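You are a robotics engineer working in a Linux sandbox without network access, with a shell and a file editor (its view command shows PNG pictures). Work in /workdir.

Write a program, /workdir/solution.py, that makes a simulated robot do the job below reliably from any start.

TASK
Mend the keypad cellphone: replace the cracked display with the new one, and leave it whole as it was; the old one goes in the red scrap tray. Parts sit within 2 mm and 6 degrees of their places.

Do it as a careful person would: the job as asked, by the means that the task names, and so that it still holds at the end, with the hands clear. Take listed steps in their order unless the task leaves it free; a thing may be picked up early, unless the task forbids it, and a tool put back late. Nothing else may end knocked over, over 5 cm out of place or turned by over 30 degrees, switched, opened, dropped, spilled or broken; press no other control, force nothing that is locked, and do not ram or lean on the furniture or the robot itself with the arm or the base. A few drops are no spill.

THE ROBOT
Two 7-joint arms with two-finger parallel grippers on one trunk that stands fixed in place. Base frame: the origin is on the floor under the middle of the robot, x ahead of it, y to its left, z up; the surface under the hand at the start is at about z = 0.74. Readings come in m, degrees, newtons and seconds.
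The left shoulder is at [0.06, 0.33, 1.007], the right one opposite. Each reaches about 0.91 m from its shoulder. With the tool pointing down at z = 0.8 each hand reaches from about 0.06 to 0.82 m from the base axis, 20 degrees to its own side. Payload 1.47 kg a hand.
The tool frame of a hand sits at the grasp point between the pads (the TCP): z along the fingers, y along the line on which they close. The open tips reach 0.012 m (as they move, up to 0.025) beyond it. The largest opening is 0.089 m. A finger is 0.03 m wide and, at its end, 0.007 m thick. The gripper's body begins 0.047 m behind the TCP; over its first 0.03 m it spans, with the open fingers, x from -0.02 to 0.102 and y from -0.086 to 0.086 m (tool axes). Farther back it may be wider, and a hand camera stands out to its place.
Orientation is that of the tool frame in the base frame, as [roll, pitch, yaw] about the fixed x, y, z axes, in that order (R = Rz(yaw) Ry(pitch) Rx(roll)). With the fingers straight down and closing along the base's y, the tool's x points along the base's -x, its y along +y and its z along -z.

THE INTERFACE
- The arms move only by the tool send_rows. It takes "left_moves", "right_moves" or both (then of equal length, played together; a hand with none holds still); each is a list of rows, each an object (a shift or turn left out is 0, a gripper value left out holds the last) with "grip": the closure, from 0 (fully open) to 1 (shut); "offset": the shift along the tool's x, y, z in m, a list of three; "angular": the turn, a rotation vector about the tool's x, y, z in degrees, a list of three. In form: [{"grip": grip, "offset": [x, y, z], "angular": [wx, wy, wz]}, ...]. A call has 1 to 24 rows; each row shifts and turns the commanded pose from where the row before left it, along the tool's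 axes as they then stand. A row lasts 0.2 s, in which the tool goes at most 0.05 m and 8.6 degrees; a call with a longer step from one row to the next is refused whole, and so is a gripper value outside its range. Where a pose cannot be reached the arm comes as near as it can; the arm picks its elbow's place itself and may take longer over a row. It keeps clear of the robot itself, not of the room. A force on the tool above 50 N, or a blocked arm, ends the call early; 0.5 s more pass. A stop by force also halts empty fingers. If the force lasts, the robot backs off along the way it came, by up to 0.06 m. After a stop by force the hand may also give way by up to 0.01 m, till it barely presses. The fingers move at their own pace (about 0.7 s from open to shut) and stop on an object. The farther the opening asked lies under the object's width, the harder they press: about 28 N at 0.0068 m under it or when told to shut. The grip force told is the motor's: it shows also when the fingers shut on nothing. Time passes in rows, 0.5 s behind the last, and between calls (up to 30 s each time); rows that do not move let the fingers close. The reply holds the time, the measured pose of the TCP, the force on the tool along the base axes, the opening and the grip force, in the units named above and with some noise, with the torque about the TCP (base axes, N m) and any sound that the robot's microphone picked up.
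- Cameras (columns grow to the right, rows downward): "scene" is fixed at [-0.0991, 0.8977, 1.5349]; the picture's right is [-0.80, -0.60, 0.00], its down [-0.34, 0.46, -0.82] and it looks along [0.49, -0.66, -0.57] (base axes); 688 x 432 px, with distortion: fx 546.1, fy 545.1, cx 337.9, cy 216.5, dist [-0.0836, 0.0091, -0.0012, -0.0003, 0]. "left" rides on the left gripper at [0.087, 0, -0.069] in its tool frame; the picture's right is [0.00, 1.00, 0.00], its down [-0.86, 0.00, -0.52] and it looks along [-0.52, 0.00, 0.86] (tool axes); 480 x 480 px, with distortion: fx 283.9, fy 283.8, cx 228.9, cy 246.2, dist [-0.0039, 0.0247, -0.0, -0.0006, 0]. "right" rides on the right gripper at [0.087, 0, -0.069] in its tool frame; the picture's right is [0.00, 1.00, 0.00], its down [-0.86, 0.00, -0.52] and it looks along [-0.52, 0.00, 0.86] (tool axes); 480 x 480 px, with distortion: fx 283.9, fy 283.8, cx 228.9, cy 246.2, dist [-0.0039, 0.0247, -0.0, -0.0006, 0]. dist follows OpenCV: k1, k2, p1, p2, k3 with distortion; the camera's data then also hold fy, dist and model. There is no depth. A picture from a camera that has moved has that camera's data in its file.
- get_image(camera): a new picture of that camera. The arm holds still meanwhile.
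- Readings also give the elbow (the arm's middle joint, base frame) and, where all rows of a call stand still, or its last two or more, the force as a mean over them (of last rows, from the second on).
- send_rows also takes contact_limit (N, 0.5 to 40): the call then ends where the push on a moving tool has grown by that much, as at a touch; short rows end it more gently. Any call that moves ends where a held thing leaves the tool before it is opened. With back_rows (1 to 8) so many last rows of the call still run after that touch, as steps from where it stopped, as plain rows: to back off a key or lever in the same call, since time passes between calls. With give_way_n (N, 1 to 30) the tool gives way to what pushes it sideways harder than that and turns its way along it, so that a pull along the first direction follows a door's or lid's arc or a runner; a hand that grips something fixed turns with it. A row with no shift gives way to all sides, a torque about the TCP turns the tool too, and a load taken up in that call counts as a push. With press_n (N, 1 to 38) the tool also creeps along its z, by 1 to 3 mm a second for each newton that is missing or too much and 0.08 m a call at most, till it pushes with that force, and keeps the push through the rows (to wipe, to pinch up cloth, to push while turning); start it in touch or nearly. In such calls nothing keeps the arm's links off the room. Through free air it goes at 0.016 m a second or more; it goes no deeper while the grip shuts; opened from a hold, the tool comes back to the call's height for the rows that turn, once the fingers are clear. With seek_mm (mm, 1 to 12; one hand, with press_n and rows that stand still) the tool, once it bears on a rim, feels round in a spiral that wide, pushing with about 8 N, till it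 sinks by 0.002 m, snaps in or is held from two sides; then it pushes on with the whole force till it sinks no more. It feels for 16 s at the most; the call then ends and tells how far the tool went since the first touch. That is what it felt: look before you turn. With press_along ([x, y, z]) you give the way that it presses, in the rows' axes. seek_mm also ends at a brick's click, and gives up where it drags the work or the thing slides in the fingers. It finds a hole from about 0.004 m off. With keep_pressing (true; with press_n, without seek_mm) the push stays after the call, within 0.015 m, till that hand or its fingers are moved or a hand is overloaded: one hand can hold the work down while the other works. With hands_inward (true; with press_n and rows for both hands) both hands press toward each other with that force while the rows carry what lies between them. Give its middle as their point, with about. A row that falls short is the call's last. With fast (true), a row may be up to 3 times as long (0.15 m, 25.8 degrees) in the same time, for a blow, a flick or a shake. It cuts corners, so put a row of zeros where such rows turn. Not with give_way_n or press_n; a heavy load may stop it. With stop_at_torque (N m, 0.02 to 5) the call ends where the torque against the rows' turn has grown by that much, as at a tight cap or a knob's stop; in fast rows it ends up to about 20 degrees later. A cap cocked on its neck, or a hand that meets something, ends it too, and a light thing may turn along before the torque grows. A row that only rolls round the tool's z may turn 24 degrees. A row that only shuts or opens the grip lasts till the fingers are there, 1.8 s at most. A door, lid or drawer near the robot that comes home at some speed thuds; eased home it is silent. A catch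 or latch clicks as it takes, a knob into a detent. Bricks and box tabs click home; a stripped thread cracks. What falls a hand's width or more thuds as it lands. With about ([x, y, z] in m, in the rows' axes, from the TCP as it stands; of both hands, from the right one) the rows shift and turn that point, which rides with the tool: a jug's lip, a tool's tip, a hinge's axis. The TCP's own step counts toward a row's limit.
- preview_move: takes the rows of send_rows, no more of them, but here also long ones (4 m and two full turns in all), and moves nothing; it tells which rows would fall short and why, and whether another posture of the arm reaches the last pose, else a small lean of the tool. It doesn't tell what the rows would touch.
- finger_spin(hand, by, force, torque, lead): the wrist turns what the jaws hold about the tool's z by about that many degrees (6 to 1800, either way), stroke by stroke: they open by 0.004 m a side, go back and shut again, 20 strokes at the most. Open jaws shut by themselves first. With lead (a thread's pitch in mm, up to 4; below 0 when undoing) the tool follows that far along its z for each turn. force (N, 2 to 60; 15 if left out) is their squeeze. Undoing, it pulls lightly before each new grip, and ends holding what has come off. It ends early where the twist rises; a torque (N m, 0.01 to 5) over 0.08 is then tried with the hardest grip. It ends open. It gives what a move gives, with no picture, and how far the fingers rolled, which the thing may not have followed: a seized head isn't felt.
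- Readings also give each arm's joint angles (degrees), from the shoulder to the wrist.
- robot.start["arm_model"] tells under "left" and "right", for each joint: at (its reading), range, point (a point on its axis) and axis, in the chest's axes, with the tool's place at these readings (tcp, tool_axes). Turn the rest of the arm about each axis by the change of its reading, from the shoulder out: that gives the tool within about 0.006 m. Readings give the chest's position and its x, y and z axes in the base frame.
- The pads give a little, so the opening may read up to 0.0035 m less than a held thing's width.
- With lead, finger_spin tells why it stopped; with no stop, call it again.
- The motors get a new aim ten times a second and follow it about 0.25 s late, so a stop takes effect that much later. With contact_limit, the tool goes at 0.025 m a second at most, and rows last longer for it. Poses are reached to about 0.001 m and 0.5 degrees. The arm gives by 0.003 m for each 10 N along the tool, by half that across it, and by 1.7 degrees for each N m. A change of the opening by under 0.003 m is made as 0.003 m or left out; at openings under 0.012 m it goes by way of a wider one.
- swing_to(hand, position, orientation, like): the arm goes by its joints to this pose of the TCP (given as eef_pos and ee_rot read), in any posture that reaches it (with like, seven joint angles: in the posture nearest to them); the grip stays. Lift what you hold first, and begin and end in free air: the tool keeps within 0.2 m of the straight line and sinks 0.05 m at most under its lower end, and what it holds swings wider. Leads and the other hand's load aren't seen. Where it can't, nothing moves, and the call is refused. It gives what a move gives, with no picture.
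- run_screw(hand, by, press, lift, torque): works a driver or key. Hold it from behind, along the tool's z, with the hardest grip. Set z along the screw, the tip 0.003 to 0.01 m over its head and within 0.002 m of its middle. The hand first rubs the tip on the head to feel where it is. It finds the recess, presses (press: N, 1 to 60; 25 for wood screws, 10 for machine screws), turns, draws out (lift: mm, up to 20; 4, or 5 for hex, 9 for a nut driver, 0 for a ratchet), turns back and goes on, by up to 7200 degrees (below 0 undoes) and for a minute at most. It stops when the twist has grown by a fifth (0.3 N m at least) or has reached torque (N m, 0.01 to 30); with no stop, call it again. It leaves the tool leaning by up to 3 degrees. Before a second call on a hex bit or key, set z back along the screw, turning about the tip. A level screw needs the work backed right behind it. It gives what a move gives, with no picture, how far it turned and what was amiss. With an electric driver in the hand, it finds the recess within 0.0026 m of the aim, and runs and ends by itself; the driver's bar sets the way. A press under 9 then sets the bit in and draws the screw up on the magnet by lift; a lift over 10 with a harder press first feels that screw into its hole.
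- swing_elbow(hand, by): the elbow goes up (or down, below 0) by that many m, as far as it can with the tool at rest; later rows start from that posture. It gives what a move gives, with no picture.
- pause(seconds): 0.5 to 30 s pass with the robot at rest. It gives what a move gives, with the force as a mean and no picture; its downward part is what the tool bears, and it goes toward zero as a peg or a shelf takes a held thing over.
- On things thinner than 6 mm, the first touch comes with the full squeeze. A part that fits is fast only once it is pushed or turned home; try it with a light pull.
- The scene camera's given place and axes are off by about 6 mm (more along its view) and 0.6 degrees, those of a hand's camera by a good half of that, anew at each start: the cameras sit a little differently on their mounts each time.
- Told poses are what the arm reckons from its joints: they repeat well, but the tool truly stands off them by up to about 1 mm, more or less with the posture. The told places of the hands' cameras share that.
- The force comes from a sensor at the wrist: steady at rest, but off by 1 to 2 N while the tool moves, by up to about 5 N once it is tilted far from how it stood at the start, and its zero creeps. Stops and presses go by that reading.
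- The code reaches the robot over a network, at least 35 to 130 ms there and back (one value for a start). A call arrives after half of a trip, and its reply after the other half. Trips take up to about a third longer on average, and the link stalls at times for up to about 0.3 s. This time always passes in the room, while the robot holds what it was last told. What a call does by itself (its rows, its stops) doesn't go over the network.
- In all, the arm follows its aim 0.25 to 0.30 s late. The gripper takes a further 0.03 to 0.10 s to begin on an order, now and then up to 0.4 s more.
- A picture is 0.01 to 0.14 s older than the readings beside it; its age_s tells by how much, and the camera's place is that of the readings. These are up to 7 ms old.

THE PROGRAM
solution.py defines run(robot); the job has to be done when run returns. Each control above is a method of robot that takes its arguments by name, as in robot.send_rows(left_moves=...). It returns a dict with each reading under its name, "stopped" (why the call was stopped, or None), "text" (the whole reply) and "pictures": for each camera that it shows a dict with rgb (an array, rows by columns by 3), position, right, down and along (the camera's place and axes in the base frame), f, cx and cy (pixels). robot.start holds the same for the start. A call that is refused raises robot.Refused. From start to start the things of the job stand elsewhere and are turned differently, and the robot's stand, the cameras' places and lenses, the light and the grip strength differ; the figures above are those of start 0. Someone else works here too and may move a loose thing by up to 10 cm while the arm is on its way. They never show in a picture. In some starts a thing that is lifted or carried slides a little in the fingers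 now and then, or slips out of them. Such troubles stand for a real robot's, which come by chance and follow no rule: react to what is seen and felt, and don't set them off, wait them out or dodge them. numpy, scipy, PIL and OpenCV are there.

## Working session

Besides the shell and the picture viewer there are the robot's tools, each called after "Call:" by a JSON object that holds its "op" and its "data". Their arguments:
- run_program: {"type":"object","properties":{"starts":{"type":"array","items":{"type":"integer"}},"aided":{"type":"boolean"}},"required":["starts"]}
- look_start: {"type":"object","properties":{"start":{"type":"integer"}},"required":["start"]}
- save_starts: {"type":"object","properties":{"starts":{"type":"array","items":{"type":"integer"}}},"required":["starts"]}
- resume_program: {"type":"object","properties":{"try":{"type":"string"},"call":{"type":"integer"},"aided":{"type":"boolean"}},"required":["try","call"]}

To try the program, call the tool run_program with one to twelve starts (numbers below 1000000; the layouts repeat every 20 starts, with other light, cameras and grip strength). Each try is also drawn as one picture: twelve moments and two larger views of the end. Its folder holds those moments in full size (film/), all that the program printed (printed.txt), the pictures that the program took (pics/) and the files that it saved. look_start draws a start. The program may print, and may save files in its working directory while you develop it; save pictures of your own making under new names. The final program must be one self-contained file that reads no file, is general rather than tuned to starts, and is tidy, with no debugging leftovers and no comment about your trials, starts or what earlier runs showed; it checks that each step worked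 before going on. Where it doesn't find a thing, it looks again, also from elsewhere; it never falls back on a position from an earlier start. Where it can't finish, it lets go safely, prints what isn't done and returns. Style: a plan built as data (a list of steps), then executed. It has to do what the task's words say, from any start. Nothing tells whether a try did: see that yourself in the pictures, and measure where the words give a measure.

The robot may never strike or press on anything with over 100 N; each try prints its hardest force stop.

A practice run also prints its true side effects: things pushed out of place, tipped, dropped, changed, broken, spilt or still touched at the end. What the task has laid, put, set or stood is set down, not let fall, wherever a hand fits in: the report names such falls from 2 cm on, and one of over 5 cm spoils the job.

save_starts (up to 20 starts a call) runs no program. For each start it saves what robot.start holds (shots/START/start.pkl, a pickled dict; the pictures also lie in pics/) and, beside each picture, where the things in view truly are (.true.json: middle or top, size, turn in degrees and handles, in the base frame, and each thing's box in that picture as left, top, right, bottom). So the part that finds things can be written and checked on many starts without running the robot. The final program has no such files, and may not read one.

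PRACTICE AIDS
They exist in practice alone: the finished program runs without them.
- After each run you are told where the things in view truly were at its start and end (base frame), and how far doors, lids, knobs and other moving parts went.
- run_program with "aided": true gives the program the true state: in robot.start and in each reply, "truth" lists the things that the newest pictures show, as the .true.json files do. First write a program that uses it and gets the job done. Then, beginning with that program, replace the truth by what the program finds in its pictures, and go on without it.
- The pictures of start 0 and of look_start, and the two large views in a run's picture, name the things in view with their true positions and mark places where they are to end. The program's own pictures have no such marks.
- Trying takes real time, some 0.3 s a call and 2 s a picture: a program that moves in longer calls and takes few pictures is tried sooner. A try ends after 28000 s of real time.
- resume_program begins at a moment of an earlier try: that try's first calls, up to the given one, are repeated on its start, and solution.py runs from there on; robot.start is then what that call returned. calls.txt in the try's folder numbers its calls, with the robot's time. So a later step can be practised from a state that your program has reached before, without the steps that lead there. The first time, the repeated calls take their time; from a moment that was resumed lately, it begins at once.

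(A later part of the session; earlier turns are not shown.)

Call:
{"op": "run_program", "data": {"starts": [2000,2021,2042,2063,2084,2105,2126,2147,2168,2189]}}

```text
start 2000: the program ran to its end; ended at 378 s after 279 calls; force stops 0; side effects: none; picture: runs/052_start2000/film.png
truly, at the start (base frame, m): new display middle [0.343, 0.19, 0.755], turned -85.0 degrees; steel display retainer middle [0.458, 0.043, 0.775], turned -90.0 degrees; blue keypad cover middle [0.458, 0.017, 0.777], turned -90.0 degrees; cracked display middle [0.458, 0.043, 0.775], turned -90.0 degrees; red scrap tray top [0.463, -0.151, 0.744], turned -90.0 degrees; red scrap tray middle [0.463, -0.151, 0.752], turned -90.0 degrees; screen spray bottle middle [0.473, 0.33, 0.797], turned -90.0 degrees; small parts board middle [0.415, 0.196, 0.746], turned -85.0 degrees; teal spray cap middle [0.328, 0.332, 0.758], turned 90.0 degrees; black spray nozzle middle [0.393, 0.335, 0.748], turned 90.0 degrees; keypad cellphone leaflet middle [0.696, 0.096, 0.873], turned -89.0 degrees
truly, at the end (base frame, m): new display middle [0.458, 0.043, 0.775], turned -90.0 degrees; steel display retainer middle [0.458, 0.043, 0.775], turned -90.0 degrees; blue keypad cover middle [0.458, 0.017, 0.777], turned -90.0 degrees; cracked display middle [0.463, -0.151, 0.746], turned -90.0 degrees; red scrap tray top [0.463, -0.151, 0.744], turned -90.0 degrees; small parts board middle [0.415, 0.196, 0.746], turned -85.0 degrees; screen spray bottle middle [0.473, 0.33, 0.797], turned -90.0 degrees; keypad cellphone leaflet middle [0.696, 0.096, 0.873], turned -89.0 degrees; teal spray cap middle [0.328, 0.332, 0.758], turned 90.0 degrees; black spray nozzle middle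 [0.393, 0.335, 0.748], turned 90.0 degrees; red scrap tray middle [0.463, -0.151, 0.752], turned -90.0 degrees
The phone is mended.

start 2021: the program ran to its end; ended at 387 s after 294 calls; force stops 0; side effects: none; picture: runs/052_start2021/film.png
truly, at the start (base frame, m): new display middle [0.489, 0.165, 0.755], turned -90.0 degrees; steel display retainer middle [0.558, -0.007, 0.775], turned -90.0 degrees; blue keypad cover middle [0.558, -0.033, 0.777], turned -90.0 degrees; cracked display middle [0.558, -0.007, 0.775], turned -90.0 degrees; red scrap tray top [0.563, -0.201, 0.744], turned -90.0 degrees; red scrap tray middle [0.563, -0.201, 0.752], turned -90.0 degrees; teal spray cap middle [0.428, 0.282, 0.758], turned 90.0 degrees; small parts board middle [0.561, 0.165, 0.746], turned -90.0 degrees; screen spray bottle middle [0.573, 0.28, 0.797], turned -90.0 degrees; black spray nozzle middle [0.493, 0.285, 0.748], turned 90.0 degrees; keypad cellphone leaflet middle [0.82, -0.012, 0.873], turned -100.0 degrees
truly, at the end (base frame, m): new display middle [0.558, -0.006, 0.775], turned -90.0 degrees; steel display retainer middle [0.558, -0.007, 0.775], turned -90.0 degrees; blue keypad cover middle [0.558, -0.033, 0.777], turned -90.0 degrees; cracked display middle [0.564, -0.201, 0.746], turned -90.0 degrees; red scrap tray top [0.563, -0.201, 0.744], turned -90.0 degrees; teal spray cap middle [0.428, 0.282, 0.758], turned 90.0 degrees; screen spray bottle middle [0.573, 0.28, 0.797], turned -90.0 degrees; small parts board middle [0.561, 0.165, 0.746], turned -90.0 degrees; black spray nozzle middle [0.493, 0.285, 0.748], turned 90.0 degrees
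The phone is mended.

start 2042: the program ran to its end; ended at 407 s after 286 calls; force stops 0; side effects: none; picture: runs/052_start2042/film.png
truly, at the start (base frame, m): new display middle [0.639, 0.175, 0.755], turned -133.0 degrees; steel display retainer middle [0.602, -0.046, 0.775], turned -135.0 degrees; blue keypad cover middle [0.583, -0.064, 0.777], turned -135.0 degrees; cracked display middle [0.602, -0.046, 0.775], turned -135.0 degrees; red scrap tray top [0.468, -0.187, 0.744], turned -135.0 degrees; red scrap tray middle [0.468, -0.187, 0.752], turned -135.0 degrees; small parts board middle [0.691, 0.126, 0.746], turned -133.0 degrees; teal spray cap middle [0.714, 0.25, 0.758], turned 45.0 degrees; black spray nozzle middle [0.762, 0.206, 0.748], turned 45.0 degrees; keypad cellphone leaflet middle [0.761, -0.265, 0.873], turned -142.0 degrees; screen spray bottle middle [0.815, 0.146, 0.797], turned -135.0 degrees
truly, at the end (base frame, m): new display middle [0.602, -0.046, 0.775], turned -135.0 degrees; steel display retainer middle [0.602, -0.046, 0.775], turned -135.0 degrees; blue keypad cover middle [0.583, -0.064, 0.777], turned -135.0 degrees; cracked display middle [0.468, -0.186, 0.746], turned -135.0 degrees; red scrap tray top [0.468, -0.187, 0.744], turned -135.0 degrees; small parts board middle [0.691, 0.126, 0.746], turned -133.0 degrees
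snap on the retainer: the retainer has been moved
The phone is mended.

start 2063: the program ran to its end; ended at 396 s after 310 calls; force stops 0; side effects: none; picture: runs/052_start2063/film.png
truly, at the start (base frame, m): new display middle [0.354, 0.188, 0.755], turned -93.0 degrees; steel display retainer middle [0.408, 0.043, 0.775], turned -90.0 degrees; blue keypad cover middle [0.408, 0.017, 0.777], turned -90.0 degrees; cracked display middle [0.408, 0.043, 0.775], turned -90.0 degrees; red scrap tray top [0.413, -0.151, 0.744], turned -90.0 degrees; screen spray bottle middle [0.423, 0.33, 0.797], turned -90.0 degrees; small parts board middle [0.425, 0.183, 0.746], turned -93.0 degrees; black spray nozzle middle [0.343, 0.335, 0.748], turned 90.0 degrees; teal spray cap middle [0.278, 0.332, 0.758], turned 90.0 degrees; keypad cellphone leaflet middle [0.664, 0.081, 0.873], turned -92.0 degrees; red scrap tray middle [0.413, -0.151, 0.752], turned -90.0 degrees
truly, at the end (base frame, m): new display middle [0.408, 0.043, 0.775], turned -90.0 degrees; steel display retainer middle [0.408, 0.043, 0.775], turned -90.0 degrees; blue keypad cover middle [0.408, 0.017, 0.777], turned -90.0 degrees; cracked display middle [0.413, -0.152, 0.746], turned -90.0 degrees; red scrap tray top [0.413, -0.151, 0.744], turned -90.0 degrees; small parts board middle [0.425, 0.183, 0.746], turned -93.0 degrees; keypad cellphone leaflet middle [0.664, 0.081, 0.873], turned -92.0 degrees; screen spray bottle middle [0.423, 0.33, 0.797], turned -90.0 degrees; black spray nozzle middle [0.343, 0.335, 0.748], turned 90.0 degrees; teal spray cap middle [0.278, 0.332, 0.758], turned 90.0 degrees; red scrap tray middle [0.413, -0.151, 0.752], turned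 -90.0 degrees
The phone is mended.

start 2084: the program ran to its end; ended at 567 s after 377 calls; force stops 0; side effects: none; picture: runs/052_start2084/film.png
truly, at the start (base frame, m): new display middle [0.355, 0.175, 0.755], turned -88.0 degrees; steel display retainer middle [0.508, 0.043, 0.775], turned -90.0 degrees; blue keypad cover middle [0.508, 0.017, 0.777], turned -90.0 degrees; cracked display middle [0.508, 0.043, 0.775], turned -90.0 degrees; red scrap tray top [0.513, -0.151, 0.744], turned -90.0 degrees; small parts board middle [0.427, 0.178, 0.746], turned -88.0 degrees; red scrap tray middle [0.513, -0.151, 0.752], turned -90.0 degrees; screen spray bottle middle [0.523, 0.33, 0.797], turned -90.0 degrees; teal spray cap middle [0.378, 0.332, 0.758], turned 90.0 degrees; black spray nozzle middle [0.443, 0.335, 0.748], turned 90.0 degrees; keypad cellphone leaflet middle [0.758, 0.036, 0.873], turned -86.0 degrees
truly, at the end (base frame, m): new display middle [0.508, 0.043, 0.775], turned -90.0 degrees; steel display retainer middle [0.508, 0.043, 0.775], turned -90.0 degrees; blue keypad cover middle [0.508, 0.017, 0.777], turned -90.0 degrees; cracked display middle [0.513, -0.151, 0.746], turned -90.0 degrees; red scrap tray top [0.513, -0.151, 0.744], turned -90.0 degrees; small parts board middle [0.427, 0.178, 0.746], turned -88.0 degrees; screen spray bottle middle [0.523, 0.33, 0.797], turned -90.0 degrees; teal spray cap middle [0.378, 0.332, 0.758], turned 90.0 degrees; black spray nozzle middle [0.443, 0.335, 0.748], turned 90.0 degrees; keypad cellphone leaflet middle [0.758, 0.036, 0.873], turned -86.0 degrees; red scrap tray middle [0.513, -0.151, 0.752], turned -90.0 degrees
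snap on the retainer: the retainer slipped out of the fingers
snap on the cover: the cover slipped out of the fingers
The phone is mended.

start 2105: the program ran to its end; ended at 470 s after 324 calls; force stops 0; side effects: none; picture: runs/052_start2105/film.png
truly, at the start (base frame, m): new display middle [0.323, 0.197, 0.755], turned -85.0 degrees; steel display retainer middle [0.408, 0.043, 0.775], turned -90.0 degrees; blue keypad cover middle [0.408, 0.017, 0.777], turned -90.0 degrees; cracked display middle [0.408, 0.043, 0.775], turned -90.0 degrees; red scrap tray top [0.413, -0.151, 0.744], turned -90.0 degrees; screen spray bottle middle [0.423, 0.33, 0.797], turned -90.0 degrees; red scrap tray middle [0.413, -0.151, 0.752], turned -90.0 degrees; small parts board middle [0.395, 0.204, 0.746], turned -85.0 degrees; black spray nozzle middle [0.343, 0.335, 0.748], turned 90.0 degrees; keypad cellphone leaflet middle [0.67, 0.01, 0.873], turned -85.0 degrees; teal spray cap middle [0.278, 0.332, 0.758], turned 90.0 degrees
truly, at the end (base frame, m): new display middle [0.408, 0.043, 0.775], turned -90.0 degrees; steel display retainer middle [0.408, 0.043, 0.775], turned -90.0 degrees; blue keypad cover middle [0.408, 0.017, 0.777], turned -90.0 degrees; small parts board middle [0.395, 0.204, 0.746], turned -85.0 degrees; screen spray bottle middle [0.423, 0.33, 0.797], turned -90.0 degrees; keypad cellphone leaflet middle [0.67, 0.01, 0.873], turned -85.0 degrees; black spray nozzle middle [0.343, 0.335, 0.748], turned 90.0 degrees; red scrap tray middle [0.413, -0.151, 0.752], turned -90.0 degrees
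take off the cover: the cover slipped out of the fingers
The phone is mended.

start 2126: the program ran to its end; ended at 374 s after 290 calls; force stops 0; side effects: none; picture: runs/052_start2126/film.png
truly, at the start (base frame, m): new display middle [0.297, 0.115, 0.755], turned -73.0 degrees; blue keypad cover middle [0.408, -0.033, 0.777], turned -90.0 degrees; cracked display middle [0.408, -0.007, 0.775], turned -90.0 degrees; red scrap tray top [0.413, -0.201, 0.744], turned -90.0 degrees; red scrap tray middle [0.413, -0.201, 0.752], turned -90.0 degrees; small parts board middle [0.366, 0.136, 0.746], turned -73.0 degrees; screen spray bottle middle [0.423, 0.28, 0.797], turned -90.0 degrees; keypad cellphone leaflet middle [0.65, 0.042, 0.873], turned -92.0 degrees; teal spray cap middle [0.278, 0.282, 0.758], turned 90.0 degrees; black spray nozzle middle [0.343, 0.285, 0.748], turned 90.0 degrees
truly, at the end (base frame, m): new display middle [0.408, -0.007, 0.775], turned -90.0 degrees; steel display retainer middle [0.408, -0.007, 0.775], turned -90.0 degrees; blue keypad cover middle [0.408, -0.033, 0.777], turned -90.0 degrees; cracked display middle [0.412, -0.201, 0.746], turned -90.0 degrees; red scrap tray top [0.413, -0.201, 0.744], turned -90.0 degrees; screen spray bottle middle [0.423, 0.28, 0.797], turned -90.0 degrees; small parts board middle [0.366, 0.136, 0.746], turned -73.0 degrees; keypad cellphone leaflet middle [0.65, 0.042, 0.873], turned -92.0 degrees; black spray nozzle middle [0.343, 0.285, 0.748], turned 90.0 degrees; teal spray cap middle [0.278, 0.282, 0.758], turned 90.0 degrees
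The phone is mended.

start 2147: the program ran to its end; ended at 646 s after 403 calls; force stops 0; side effects: none; picture: runs/052_start2147/film.png
truly, at the start (base frame, m): new display middle [0.392, 0.274, 0.755], turned -97.0 degrees; steel display retainer middle [0.458, 0.093, 0.775], turned -90.0 degrees; blue keypad cover middle [0.458, 0.067, 0.777], turned -90.0 degrees; cracked display middle [0.458, 0.093, 0.775], turned -90.0 degrees; red scrap tray top [0.463, -0.101, 0.744], turned -90.0 degrees; red scrap tray middle [0.463, -0.101, 0.752], turned -90.0 degrees; screen spray bottle middle [0.473, 0.38, 0.797], turned -90.0 degrees; small parts board middle [0.463, 0.266, 0.746], turned -97.0 degrees; teal spray cap middle [0.328, 0.382, 0.758], turned 90.0 degrees; black spray nozzle middle [0.393, 0.385, 0.748], turned 90.0 degrees; keypad cellphone leaflet middle [0.708, 0.115, 0.873], turned -88.0 degrees
truly, at the end (base frame, m): new display middle [0.458, 0.093, 0.775], turned -90.0 degrees; steel display retainer middle [0.458, 0.093, 0.775], turned -90.0 degrees; blue keypad cover middle [0.458, 0.067, 0.777], turned -90.0 degrees; cracked display middle [0.463, -0.101, 0.746], turned -89.0 degrees; red scrap tray top [0.463, -0.101, 0.744], turned -90.0 degrees; small parts board middle [0.463, 0.266, 0.746], turned -97.0 degrees; keypad cellphone leaflet middle [0.708, 0.115, 0.873], turned -88.0 degrees; screen spray bottle middle [0.473, 0.38, 0.797], turned -90.0 degrees; red scrap tray middle [0.463, -0.101, 0.752], turned -90.0 degrees; teal spray cap middle [0.328, 0.382, 0.758], turned 90.0 degrees; black spray nozzle middle [0.393, 0.385, 0.748], turned 90.0 degrees
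snap on the retainer: the retainer has been moved
snap on the retainer: the retainer slipped out of the fingers
snap on the cover: the cover slipped out of the fingers
The phone is mended.

start 2168: the program ran to its end; ended at 406 s after 312 calls; force stops 0; side effects: none; picture: runs/052_start2168/film.png
truly, at the start (base frame, m): new display middle [0.382, 0.139, 0.755], turned -88.0 degrees; steel display retainer middle [0.458, -0.007, 0.775], turned -90.0 degrees; blue keypad cover middle [0.458, -0.033, 0.777], turned -90.0 degrees; cracked display middle [0.458, -0.007, 0.775], turned -90.0 degrees; red scrap tray top [0.463, -0.201, 0.744], turned -90.0 degrees; small parts board middle [0.454, 0.141, 0.746], turned -88.0 degrees; screen spray bottle middle [0.473, 0.28, 0.797], turned -90.0 degrees; black spray nozzle middle [0.393, 0.285, 0.748], turned 90.0 degrees; teal spray cap middle [0.328, 0.282, 0.758], turned 90.0 degrees; red scrap tray middle [0.463, -0.201, 0.752], turned -90.0 degrees; keypad cellphone leaflet middle [0.725, -0.045, 0.873], turned -98.0 degrees
truly, at the end (base frame, m): new display middle [0.458, -0.007, 0.775], turned -90.0 degrees; steel display retainer middle [0.458, -0.007, 0.775], turned -90.0 degrees; blue keypad cover middle [0.458, -0.033, 0.777], turned -90.0 degrees; cracked display middle [0.463, -0.201, 0.746], turned -90.0 degrees; red scrap tray top [0.463, -0.201, 0.744], turned -90.0 degrees; screen spray bottle middle [0.473, 0.28, 0.797], turned -90.0 degrees; small parts board middle [0.454, 0.141, 0.746], turned -88.0 degrees; teal spray cap middle [0.328, 0.282, 0.758], turned 90.0 degrees; black spray nozzle middle [0.393, 0.285, 0.748], turned 90.0 degrees; keypad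 cellphone leaflet middle [0.725, -0.045, 0.873], turned -98.0 degrees
The phone is mended.

start 2189: the program ran to its end; ended at 399 s after 315 calls; force stops 0; side effects: none; picture: runs/052_start2189/film.png
truly, at the start (base frame, m): new display middle [0.34, 0.078, 0.755], turned -79.0 degrees; blue keypad cover middle [0.408, -0.083, 0.777], turned -90.0 degrees; cracked display middle [0.408, -0.057, 0.775], turned -90.0 degrees; red scrap tray top [0.413, -0.251, 0.744], turned -90.0 degrees; red scrap tray middle [0.413, -0.251, 0.752], turned -90.0 degrees; screen spray bottle middle [0.423, 0.23, 0.797], turned -90.0 degrees; small parts board middle [0.41, 0.092, 0.746], turned -79.0 degrees; black spray nozzle middle [0.343, 0.235, 0.748], turned 90.0 degrees; teal spray cap middle [0.278, 0.232, 0.758], turned 90.0 degrees; keypad cellphone leaflet middle [0.669, -0.039, 0.873], turned -82.0 degrees
truly, at the end (base frame, m): new display middle [0.408, -0.057, 0.775], turned -90.0 degrees; steel display retainer middle [0.408, -0.057, 0.775], turned -90.0 degrees; blue keypad cover middle [0.408, -0.083, 0.777], turned -90.0 degrees; cracked display middle [0.413, -0.25, 0.746], turned -90.0 degrees; red scrap tray top [0.413, -0.251, 0.744], turned -90.0 degrees; screen spray bottle middle [0.423, 0.23, 0.797], turned -90.0 degrees; small parts board middle [0.41, 0.092, 0.746], turned -79.0 degrees; teal spray cap middle [0.278, 0.232, 0.758], turned 90.0 degrees; keypad cellphone leaflet middle [0.669, -0.039, 0.873], turned -82.0 degrees
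The phone is mended.
```

View /workdir/runs/052_start2105/film.png

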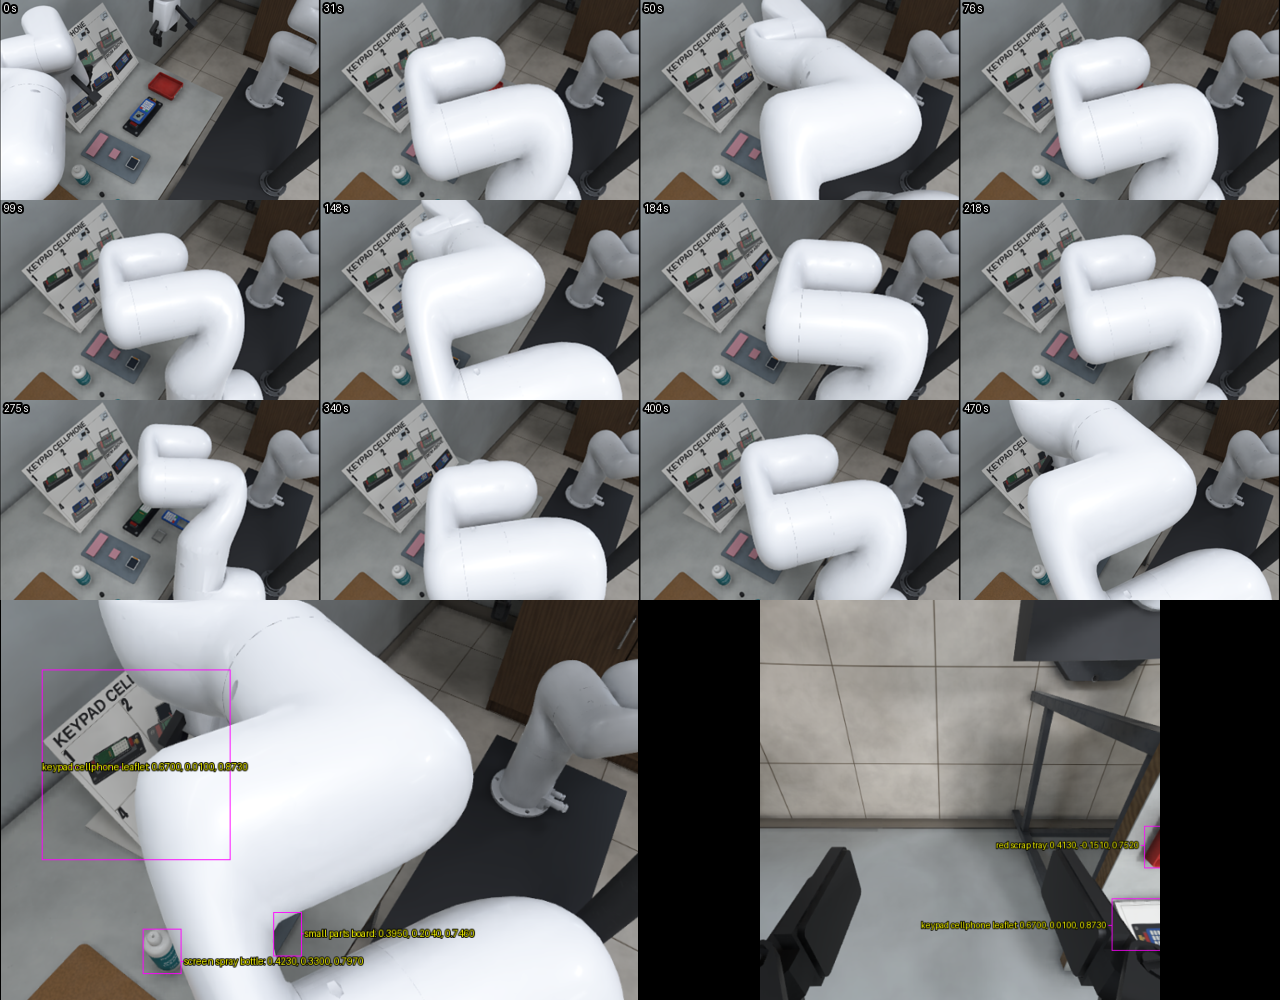

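```bash
cd /workdir && md5sum solution.py && ls runs/052_start2105 runs/052_start2105/film && ls runs/052_start2105/pics | tail -30 && tail -5 runs/052_start2105/calls.txt | cut -c1-200
```

```text
e09b0e6087c55010ff37133b2c4129d6  solution.py
runs/052_start2105:
calls.txt
film
film.png
pics
printed.txt
solution.py

runs/052_start2105/film:
00_0s.png
01_31s.png
02_50s.png
03_76s.png
04_99s.png
05_148s.png
06_184s.png
07_218s.png
08_275s.png
09_340s.png
10_400s.png
11_470s.png
208_left.json
208_left.png
224_left.json
224_left.png
226_left.json
226_left.png
246_left.json
246_left.png
251_left.json
251_left.png
257_left.json
257_left.png
269_left.json
269_left.png
271_left.json
271_left.png
289_left.json
289_left.png
309_left.json
309_left.png
314_left.json
314_left.png
319_left.json
319_left.png
335_left.json
335_left.png
337_left.json
337_left.png
358_left.json
358_left.png
320 461.8 s get_image
321 463.9 s send_rows
322 467.1 s send_rows
323 468.2 s swing_to
324 469.5 s send_rows
```

```bash
cd /workdir && python3 - <<'E'
import glob,cv2,numpy as np,os
fs=sorted(glob.glob('runs/052_start2105/pics/*_left.png'))[-20:]
ims=[]
for f in fs:
    im=cv2.resize(cv2.imread(f),(300,300)); cv2.putText(im,os.path.basename(f)[:3],(4,18),0,0.6,(0,255,255),2); ims.append(im)
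while len(ims)%5: ims.append(np.zeros_like(ims[0]))
cv2.imwrite('my/chk2105.png',np.vstack([np.hstack(ims[i:i+5]) for i in range(0,len(ims),5)]))
E
```

```text
(no output)
```

View /workdir/my/chk2105.png

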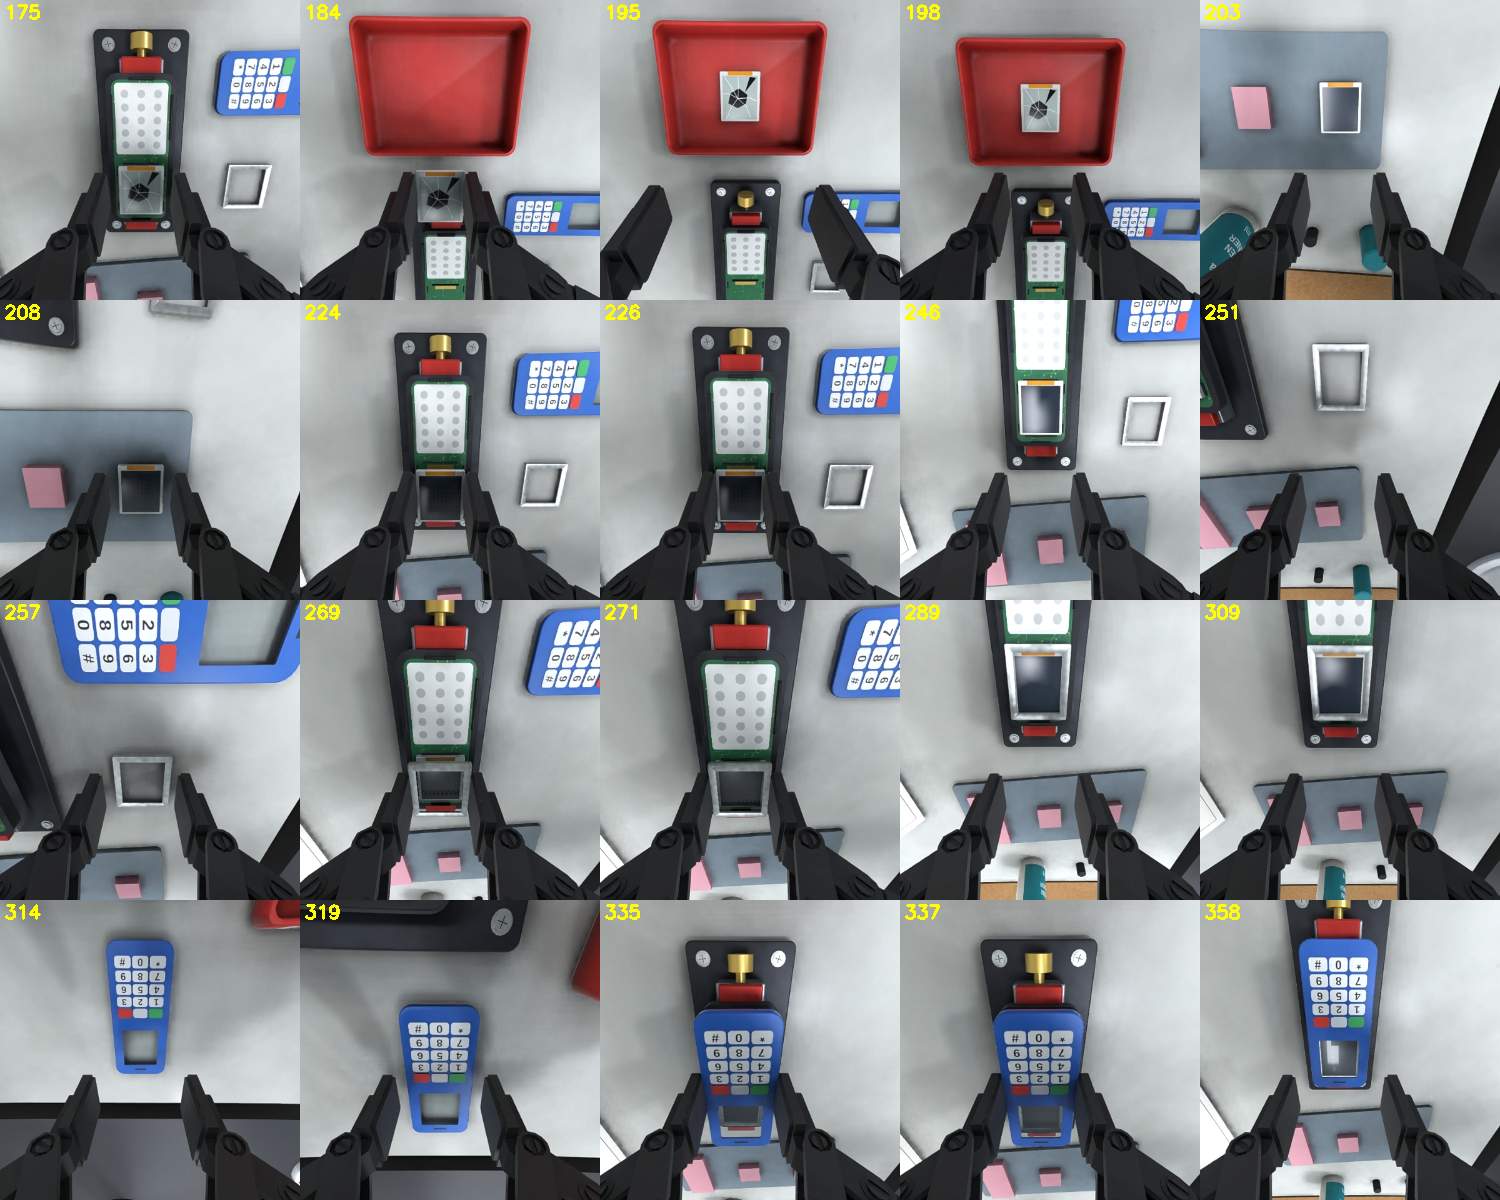

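Call:
{"op": "run_program", "data": {"starts": [2210,2231,2252,2273,2294,2315,2336,2357,2378,2399]}}

```text
start 2210: the program ran to its end; ended at 388 s after 292 calls; force stops 0; side effects: none; picture: runs/053_start2210/film.png
truly, at the start (base frame, m): new display middle [0.274, 0.175, 0.755], turned -82.0 degrees; steel display retainer middle [0.408, 0.043, 0.775], turned -90.0 degrees; blue keypad cover middle [0.408, 0.017, 0.777], turned -90.0 degrees; cracked display middle [0.408, 0.043, 0.775], turned -90.0 degrees; red scrap tray top [0.413, -0.151, 0.744], turned -90.0 degrees; screen spray bottle middle [0.423, 0.33, 0.797], turned -90.0 degrees; red scrap tray middle [0.413, -0.151, 0.752], turned -90.0 degrees; black spray nozzle middle [0.343, 0.335, 0.748], turned 90.0 degrees; small parts board middle [0.345, 0.185, 0.746], turned -82.0 degrees; keypad cellphone leaflet middle [0.667, 0.058, 0.873], turned -92.0 degrees
truly, at the end (base frame, m): new display middle [0.408, 0.043, 0.775], turned -90.0 degrees; steel display retainer middle [0.408, 0.043, 0.775], turned -91.0 degrees; blue keypad cover middle [0.408, 0.017, 0.777], turned -90.0 degrees; cracked display middle [0.411, -0.151, 0.746], turned -90.0 degrees; red scrap tray top [0.413, -0.151, 0.744], turned -90.0 degrees; small parts board middle [0.345, 0.185, 0.746], turned -82.0 degrees; keypad cellphone leaflet middle [0.667, 0.058, 0.873], turned -92.0 degrees; screen spray bottle middle [0.423, 0.33, 0.797], turned -90.0 degrees; black spray nozzle middle [0.343, 0.335, 0.748], turned 90.0 degrees; teal spray cap middle [0.278, 0.332, 0.758], turned 90.0 degrees; red scrap tray middle [0.413, -0.151, 0.752], turned -90.0 degrees
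The phone is mended.

start 2231: the program ran to its end; ended at 370 s after 274 calls; force stops 0; side effects: none; picture: runs/053_start2231/film.png
truly, at the start (base frame, m): new display middle [0.366, 0.179, 0.755], turned -101.0 degrees; steel display retainer middle [0.408, 0.043, 0.775], turned -90.0 degrees; blue keypad cover middle [0.408, 0.017, 0.777], turned -90.0 degrees; cracked display middle [0.408, 0.043, 0.775], turned -90.0 degrees; red scrap tray top [0.413, -0.151, 0.744], turned -90.0 degrees; red scrap tray middle [0.413, -0.151, 0.752], turned -90.0 degrees; screen spray bottle middle [0.423, 0.33, 0.797], turned -90.0 degrees; small parts board middle [0.437, 0.166, 0.746], turned -101.0 degrees; black spray nozzle middle [0.343, 0.335, 0.748], turned 90.0 degrees; teal spray cap middle [0.278, 0.332, 0.758], turned 90.0 degrees; keypad cellphone leaflet middle [0.686, 0.019, 0.873], turned -89.0 degrees
truly, at the end (base frame, m): new display middle [0.408, 0.043, 0.775], turned -90.0 degrees; steel display retainer middle [0.408, 0.043, 0.775], turned -90.0 degrees; blue keypad cover middle [0.408, 0.017, 0.777], turned -90.0 degrees; cracked display middle [0.413, -0.15, 0.746], turned -90.0 degrees; red scrap tray top [0.413, -0.151, 0.744], turned -90.0 degrees; small parts board middle [0.437, 0.166, 0.746], turned -101.0 degrees; screen spray bottle middle [0.423, 0.33, 0.797], turned -90.0 degrees; keypad cellphone leaflet middle [0.686, 0.019, 0.873], turned -89.0 degrees; black spray nozzle middle [0.343, 0.335, 0.748], turned 90.0 degrees; teal spray cap middle [0.278, 0.332, 0.758], turned 90.0 degrees; red scrap tray middle [0.413, -0.151, 0.752], turned -90.0 degrees
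The phone is mended.

start 2252: the program ran to its end; ended at 426 s after 320 calls; force stops 0; side effects: none; picture: runs/053_start2252/film.png
truly, at the start (base frame, m): new display middle [0.337, 0.106, 0.755], turned -91.0 degrees; steel display retainer middle [0.408, -0.057, 0.775], turned -90.0 degrees; blue keypad cover middle [0.408, -0.083, 0.777], turned -90.0 degrees; cracked display middle [0.408, -0.057, 0.775], turned -90.0 degrees; red scrap tray top [0.293, -0.055, 0.744], turned -139.0 degrees; screen spray bottle middle [0.423, 0.23, 0.797], turned -90.0 degrees; small parts board middle [0.409, 0.104, 0.746], turned -91.0 degrees; black spray nozzle middle [0.343, 0.235, 0.748], turned 90.0 degrees; teal spray cap middle [0.278, 0.232, 0.758], turned 90.0 degrees; keypad cellphone leaflet middle [0.665, -0.056, 0.873], turned -94.0 degrees; red scrap tray middle [0.293, -0.055, 0.752], turned -139.0 degrees
truly, at the end (base frame, m): new display middle [0.408, -0.057, 0.775], turned -90.0 degrees; steel display retainer middle [0.408, -0.057, 0.775], turned -90.0 degrees; blue keypad cover middle [0.408, -0.083, 0.777], turned -90.0 degrees; cracked display middle [0.293, -0.055, 0.746], turned -139.0 degrees; red scrap tray top [0.293, -0.055, 0.744], turned -139.0 degrees; screen spray bottle middle [0.423, 0.23, 0.797], turned -90.0 degrees; small parts board middle [0.409, 0.104, 0.746], turned -91.0 degrees; black spray nozzle middle [0.343, 0.235, 0.748], turned 90.0 degrees; teal spray cap middle [0.278, 0.232, 0.758], turned 90.0 degrees; keypad cellphone leaflet middle [0.665, -0.056, 0.873], turned -94.0 degrees; red scrap tray middle [0.293, -0.055, 0.752], turned -139.0 degrees
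The phone is mended.

start 2273: the program ran to its end; ended at 341 s after 252 calls; force stops 0; side effects: none; picture: runs/053_start2273/film.png
truly, at the start (base frame, m): new display middle [0.278, 0.197, 0.755], turned -102.0 degrees; steel display retainer middle [0.408, 0.043, 0.775], turned -90.0 degrees; blue keypad cover middle [0.408, 0.017, 0.777], turned -90.0 degrees; cracked display middle [0.408, 0.043, 0.775], turned -90.0 degrees; red scrap tray top [0.413, -0.151, 0.744], turned -90.0 degrees; red scrap tray middle [0.413, -0.151, 0.752], turned -90.0 degrees; screen spray bottle middle [0.423, 0.33, 0.797], turned -90.0 degrees; black spray nozzle middle [0.343, 0.335, 0.748], turned 90.0 degrees; keypad cellphone leaflet middle [0.686, 0.012, 0.873], turned -94.0 degrees; small parts board middle [0.348, 0.183, 0.746], turned -102.0 degrees; teal spray cap middle [0.278, 0.332, 0.758], turned 90.0 degrees
truly, at the end (base frame, m): new display middle [0.408, 0.043, 0.775], turned -90.0 degrees; steel display retainer middle [0.408, 0.043, 0.775], turned -90.0 degrees; blue keypad cover middle [0.408, 0.017, 0.777], turned -90.0 degrees; cracked display middle [0.412, -0.151, 0.746], turned -90.0 degrees; red scrap tray top [0.413, -0.151, 0.744], turned -90.0 degrees; small parts board middle [0.348, 0.183, 0.746], turned -102.0 degrees; screen spray bottle middle [0.423, 0.33, 0.797], turned -90.0 degrees; keypad cellphone leaflet middle [0.686, 0.012, 0.873], turned -94.0 degrees; black spray nozzle middle [0.343, 0.335, 0.748], turned 90.0 degrees; teal spray cap middle [0.278, 0.332, 0.758], turned 90.0 degrees; red scrap tray middle [0.413, -0.151, 0.752], turned -90.0 degrees
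The phone is mended.

start 2294: the program ran to its end; ended at 372 s after 271 calls; force stops 0; side effects: none; picture: runs/053_start2294/film.png
truly, at the start (base frame, m): new display middle [0.313, 0.22, 0.755], turned -74.0 degrees; steel display retainer middle [0.408, 0.093, 0.775], turned -90.0 degrees; blue keypad cover middle [0.408, 0.067, 0.777], turned -90.0 degrees; cracked display middle [0.408, 0.093, 0.775], turned -90.0 degrees; red scrap tray top [0.413, -0.101, 0.744], turned -90.0 degrees; red scrap tray middle [0.413, -0.101, 0.752], turned -90.0 degrees; screen spray bottle middle [0.423, 0.38, 0.797], turned -90.0 degrees; small parts board middle [0.383, 0.241, 0.746], turned -74.0 degrees; black spray nozzle middle [0.343, 0.385, 0.748], turned 90.0 degrees; teal spray cap middle [0.278, 0.382, 0.758], turned 90.0 degrees; keypad cellphone leaflet middle [0.688, 0.097, 0.873], turned -96.0 degrees
truly, at the end (base frame, m): new display middle [0.408, 0.093, 0.775], turned -90.0 degrees; steel display retainer middle [0.408, 0.093, 0.775], turned -90.0 degrees; blue keypad cover middle [0.408, 0.067, 0.777], turned -90.0 degrees; cracked display middle [0.412, -0.102, 0.746], turned -90.0 degrees; red scrap tray top [0.413, -0.101, 0.744], turned -90.0 degrees; small parts board middle [0.383, 0.241, 0.746], turned -74.0 degrees; keypad cellphone leaflet middle [0.688, 0.097, 0.873], turned -96.0 degrees; screen spray bottle middle [0.423, 0.38, 0.797], turned -90.0 degrees; red scrap tray middle [0.413, -0.101, 0.752], turned -90.0 degrees; black spray nozzle middle [0.343, 0.385, 0.748], turned 90.0 degrees; teal spray cap middle [0.278, 0.382, 0.758], turned 90.0 degrees
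snap on the cover: the cover has been moved
The phone is mended.

start 2315: the program ran to its end; ended at 393 s after 292 calls; force stops 0; side effects: none; picture: runs/053_start2315/film.png
truly, at the start (base frame, m): new display middle [0.349, 0.167, 0.755], turned -80.0 degrees; steel display retainer middle [0.408, 0.043, 0.775], turned -90.0 degrees; blue keypad cover middle [0.408, 0.017, 0.777], turned -90.0 degrees; cracked display middle [0.408, 0.043, 0.775], turned -90.0 degrees; red scrap tray top [0.413, -0.151, 0.744], turned -90.0 degrees; screen spray bottle middle [0.423, 0.33, 0.797], turned -90.0 degrees; small parts board middle [0.42, 0.179, 0.746], turned -80.0 degrees; red scrap tray middle [0.413, -0.151, 0.752], turned -90.0 degrees; black spray nozzle middle [0.343, 0.335, 0.748], turned 90.0 degrees; teal spray cap middle [0.278, 0.332, 0.758], turned 90.0 degrees; keypad cellphone leaflet middle [0.667, 0.02, 0.873], turned -86.0 degrees
truly, at the end (base frame, m): new display middle [0.408, 0.043, 0.775], turned -90.0 degrees; steel display retainer middle [0.408, 0.043, 0.775], turned -89.0 degrees; blue keypad cover middle [0.408, 0.017, 0.777], turned -90.0 degrees; cracked display middle [0.413, -0.151, 0.746], turned -90.0 degrees; red scrap tray top [0.413, -0.151, 0.744], turned -90.0 degrees; small parts board middle [0.42, 0.179, 0.746], turned -80.0 degrees; screen spray bottle middle [0.423, 0.33, 0.797], turned -90.0 degrees; keypad cellphone leaflet middle [0.667, 0.02, 0.873], turned -86.0 degrees; black spray nozzle middle [0.343, 0.335, 0.748], turned 90.0 degrees; teal spray cap middle [0.278, 0.332, 0.758], turned 90.0 degrees; red scrap tray middle [0.413, -0.151, 0.752], turned -90.0 degrees
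The phone is mended.

start 2336: the program ran to its end; ended at 407 s after 291 calls; force stops 0; side effects: none; picture: runs/053_start2336/film.png
truly, at the start (base frame, m): new display middle [0.334, 0.265, 0.755], turned -103.0 degrees; steel display retainer middle [0.458, 0.093, 0.775], turned -90.0 degrees; blue keypad cover middle [0.458, 0.067, 0.777], turned -90.0 degrees; cracked display middle [0.458, 0.093, 0.775], turned -90.0 degrees; red scrap tray top [0.463, -0.101, 0.744], turned -90.0 degrees; small parts board middle [0.404, 0.249, 0.746], turned -103.0 degrees; screen spray bottle middle [0.473, 0.38, 0.797], turned -90.0 degrees; teal spray cap middle [0.328, 0.382, 0.758], turned 90.0 degrees; black spray nozzle middle [0.393, 0.385, 0.748], turned 90.0 degrees; red scrap tray middle [0.463, -0.101, 0.752], turned -90.0 degrees; keypad cellphone leaflet middle [0.717, 0.134, 0.873], turned -94.0 degrees
truly, at the end (base frame, m): new display middle [0.458, 0.093, 0.775], turned -90.0 degrees; steel display retainer middle [0.458, 0.093, 0.775], turned -90.0 degrees; blue keypad cover middle [0.458, 0.067, 0.777], turned -90.0 degrees; cracked display middle [0.462, -0.101, 0.746], turned -90.0 degrees; red scrap tray top [0.463, -0.101, 0.744], turned -90.0 degrees; small parts board middle [0.404, 0.249, 0.746], turned -103.0 degrees; keypad cellphone leaflet middle [0.717, 0.134, 0.873], turned -94.0 degrees; screen spray bottle middle [0.473, 0.38, 0.797], turned -90.0 degrees; red scrap tray middle [0.463, -0.101, 0.752], turned -90.0 degrees; teal spray cap middle [0.328, 0.382, 0.758], turned 90.0 degrees; black spray nozzle middle [0.393, 0.385, 0.748], turned 90.0 degrees
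The phone is mended.

start 2357: the program ran to its end; ended at 360 s after 271 calls; force stops 0; side effects: none; picture: runs/053_start2357/film.png
truly, at the start (base frame, m): new display middle [0.371, 0.199, 0.755], turned -85.0 degrees; steel display retainer middle [0.408, 0.043, 0.775], turned -90.0 degrees; blue keypad cover middle [0.408, 0.017, 0.777], turned -90.0 degrees; cracked display middle [0.408, 0.043, 0.775], turned -90.0 degrees; red scrap tray top [0.413, -0.151, 0.744], turned -90.0 degrees; screen spray bottle middle [0.423, 0.33, 0.797], turned -90.0 degrees; small parts board middle [0.443, 0.205, 0.746], turned -85.0 degrees; black spray nozzle middle [0.343, 0.335, 0.748], turned 90.0 degrees; red scrap tray middle [0.413, -0.151, 0.752], turned -90.0 degrees; teal spray cap middle [0.278, 0.332, 0.758], turned 90.0 degrees; keypad cellphone leaflet middle [0.699, 0.013, 0.873], turned -98.0 degrees
truly, at the end (base frame, m): new display middle [0.408, 0.044, 0.775], turned -90.0 degrees; steel display retainer middle [0.408, 0.043, 0.775], turned -90.0 degrees; blue keypad cover middle [0.408, 0.017, 0.777], turned -90.0 degrees; cracked display middle [0.412, -0.151, 0.746], turned -90.0 degrees; red scrap tray top [0.413, -0.151, 0.744], turned -90.0 degrees; small parts board middle [0.443, 0.205, 0.746], turned -85.0 degrees; screen spray bottle middle [0.423, 0.33, 0.797], turned -90.0 degrees; keypad cellphone leaflet middle [0.699, 0.013, 0.873], turned -98.0 degrees; black spray nozzle middle [0.343, 0.335, 0.748], turned 90.0 degrees; teal spray cap middle [0.278, 0.332, 0.758], turned 90.0 degrees; red scrap tray middle [0.413, -0.151, 0.752], turned -90.0 degrees
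The phone is mended.

start 2378: the program ran to its end; ended at 377 s after 293 calls; force stops 0; side effects: none; picture: runs/053_start2378/film.png
truly, at the start (base frame, m): new display middle [0.354, 0.112, 0.755], turned -88.0 degrees; steel display retainer middle [0.458, -0.007, 0.775], turned -90.0 degrees; blue keypad cover middle [0.458, -0.033, 0.777], turned -90.0 degrees; cracked display middle [0.458, -0.007, 0.775], turned -90.0 degrees; red scrap tray top [0.463, -0.201, 0.744], turned -90.0 degrees; screen spray bottle middle [0.473, 0.28, 0.797], turned -90.0 degrees; small parts board middle [0.426, 0.114, 0.746], turned -88.0 degrees; black spray nozzle middle [0.393, 0.285, 0.748], turned 90.0 degrees; red scrap tray middle [0.463, -0.201, 0.752], turned -90.0 degrees; teal spray cap middle [0.328, 0.282, 0.758], turned 90.0 degrees; keypad cellphone leaflet middle [0.714, 0.004, 0.873], turned -89.0 degrees
truly, at the end (base frame, m): new display middle [0.458, -0.007, 0.775], turned -90.0 degrees; steel display retainer middle [0.458, -0.007, 0.775], turned -90.0 degrees; blue keypad cover middle [0.458, -0.033, 0.777], turned -90.0 degrees; cracked display middle [0.463, -0.202, 0.746], turned -90.0 degrees; red scrap tray top [0.463, -0.201, 0.744], turned -90.0 degrees; small parts board middle [0.426, 0.114, 0.746], turned -88.0 degrees; screen spray bottle middle [0.473, 0.28, 0.797], turned -90.0 degrees; teal spray cap middle [0.328, 0.282, 0.758], turned 90.0 degrees; black spray nozzle middle [0.393, 0.285, 0.748], turned 90.0 degrees; keypad cellphone leaflet middle [0.714, 0.004, 0.873], turned -89.0 degrees
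The phone is mended.

start 2399: the program ran to its end; ended at 771 s after 491 calls; force stops 0; side effects: none; picture: runs/053_start2399/film.png
truly, at the start (base frame, m): new display middle [0.328, 0.165, 0.755], turned -99.0 degrees; steel display retainer middle [0.458, -0.007, 0.775], turned -90.0 degrees; blue keypad cover middle [0.458, -0.033, 0.777], turned -90.0 degrees; cracked display middle [0.458, -0.007, 0.775], turned -90.0 degrees; red scrap tray top [0.463, -0.201, 0.744], turned -90.0 degrees; screen spray bottle middle [0.473, 0.28, 0.797], turned -90.0 degrees; small parts board middle [0.399, 0.154, 0.746], turned -99.0 degrees; black spray nozzle middle [0.393, 0.285, 0.748], turned 90.0 degrees; teal spray cap middle [0.328, 0.282, 0.758], turned 90.0 degrees; red scrap tray middle [0.463, -0.201, 0.752], turned -90.0 degrees; keypad cellphone leaflet middle [0.719, -0.037, 0.873], turned -85.0 degrees
truly, at the end (base frame, m): new display middle [0.458, -0.007, 0.775], turned -90.0 degrees; steel display retainer middle [0.458, -0.007, 0.775], turned -90.0 degrees; blue keypad cover middle [0.458, -0.033, 0.777], turned -90.0 degrees; cracked display middle [0.465, -0.201, 0.746], turned -90.0 degrees; red scrap tray top [0.463, -0.201, 0.744], turned -90.0 degrees; small parts board middle [0.399, 0.154, 0.746], turned -99.0 degrees; screen spray bottle middle [0.473, 0.28, 0.797], turned -90.0 degrees; teal spray cap middle [0.328, 0.282, 0.758], turned 90.0 degrees; black spray nozzle middle [0.393, 0.285, 0.748], turned 90.0 degrees; keypad cellphone leaflet middle [0.719, -0.037, 0.873], turned -85.0 degrees
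take off the cover: the cover slipped out of the fingers
snap on the retainer: the retainer slipped out of the fingers
snap on the cover: the cover slipped out of the fingers
snap on the cover: the cover slipped out of the fingers
snap on the cover: the cover slipped out of the fingers
The phone is mended.
```

```bash
cd /workdir && md5sum solution.py main.py runs/05[23]_*/solution.py | awk '{print $1}' | sort | uniq -c; grep -c slipped runs/05[23]_*/printed.txt | grep -v ':0'; grep -h -v -E "slipped|mended" runs/05[23]_*/printed.txt; python3 - <<'E'
import glob,cv2,numpy as np,os
ims=[]
for d in sorted(glob.glob('runs/05[23]_*')):
    f=sorted(glob.glob(d+'/pics/*_left.png'))[-1]
    im=cv2.resize(cv2.imread(f),(300,300)); cv2.putText(im,d[-4:],(4,18),0,0.6,(0,0,255),2); ims.append(im)
cv2.imwrite('my/final20.png',np.vstack([np.hstack(ims[i:i+5]) for i in range(0,len(ims),5)]))
E
```

```text
     22 e09b0e6087c55010ff37133b2c4129d6
runs/052_start2084/printed.txt:2
runs/052_start2105/printed.txt:1
runs/052_start2147/printed.txt:2
runs/053_start2399/printed.txt:5
snap on the retainer: the retainer has been moved
snap on the retainer: the retainer has been moved
snap on the cover: the cover has been moved
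```

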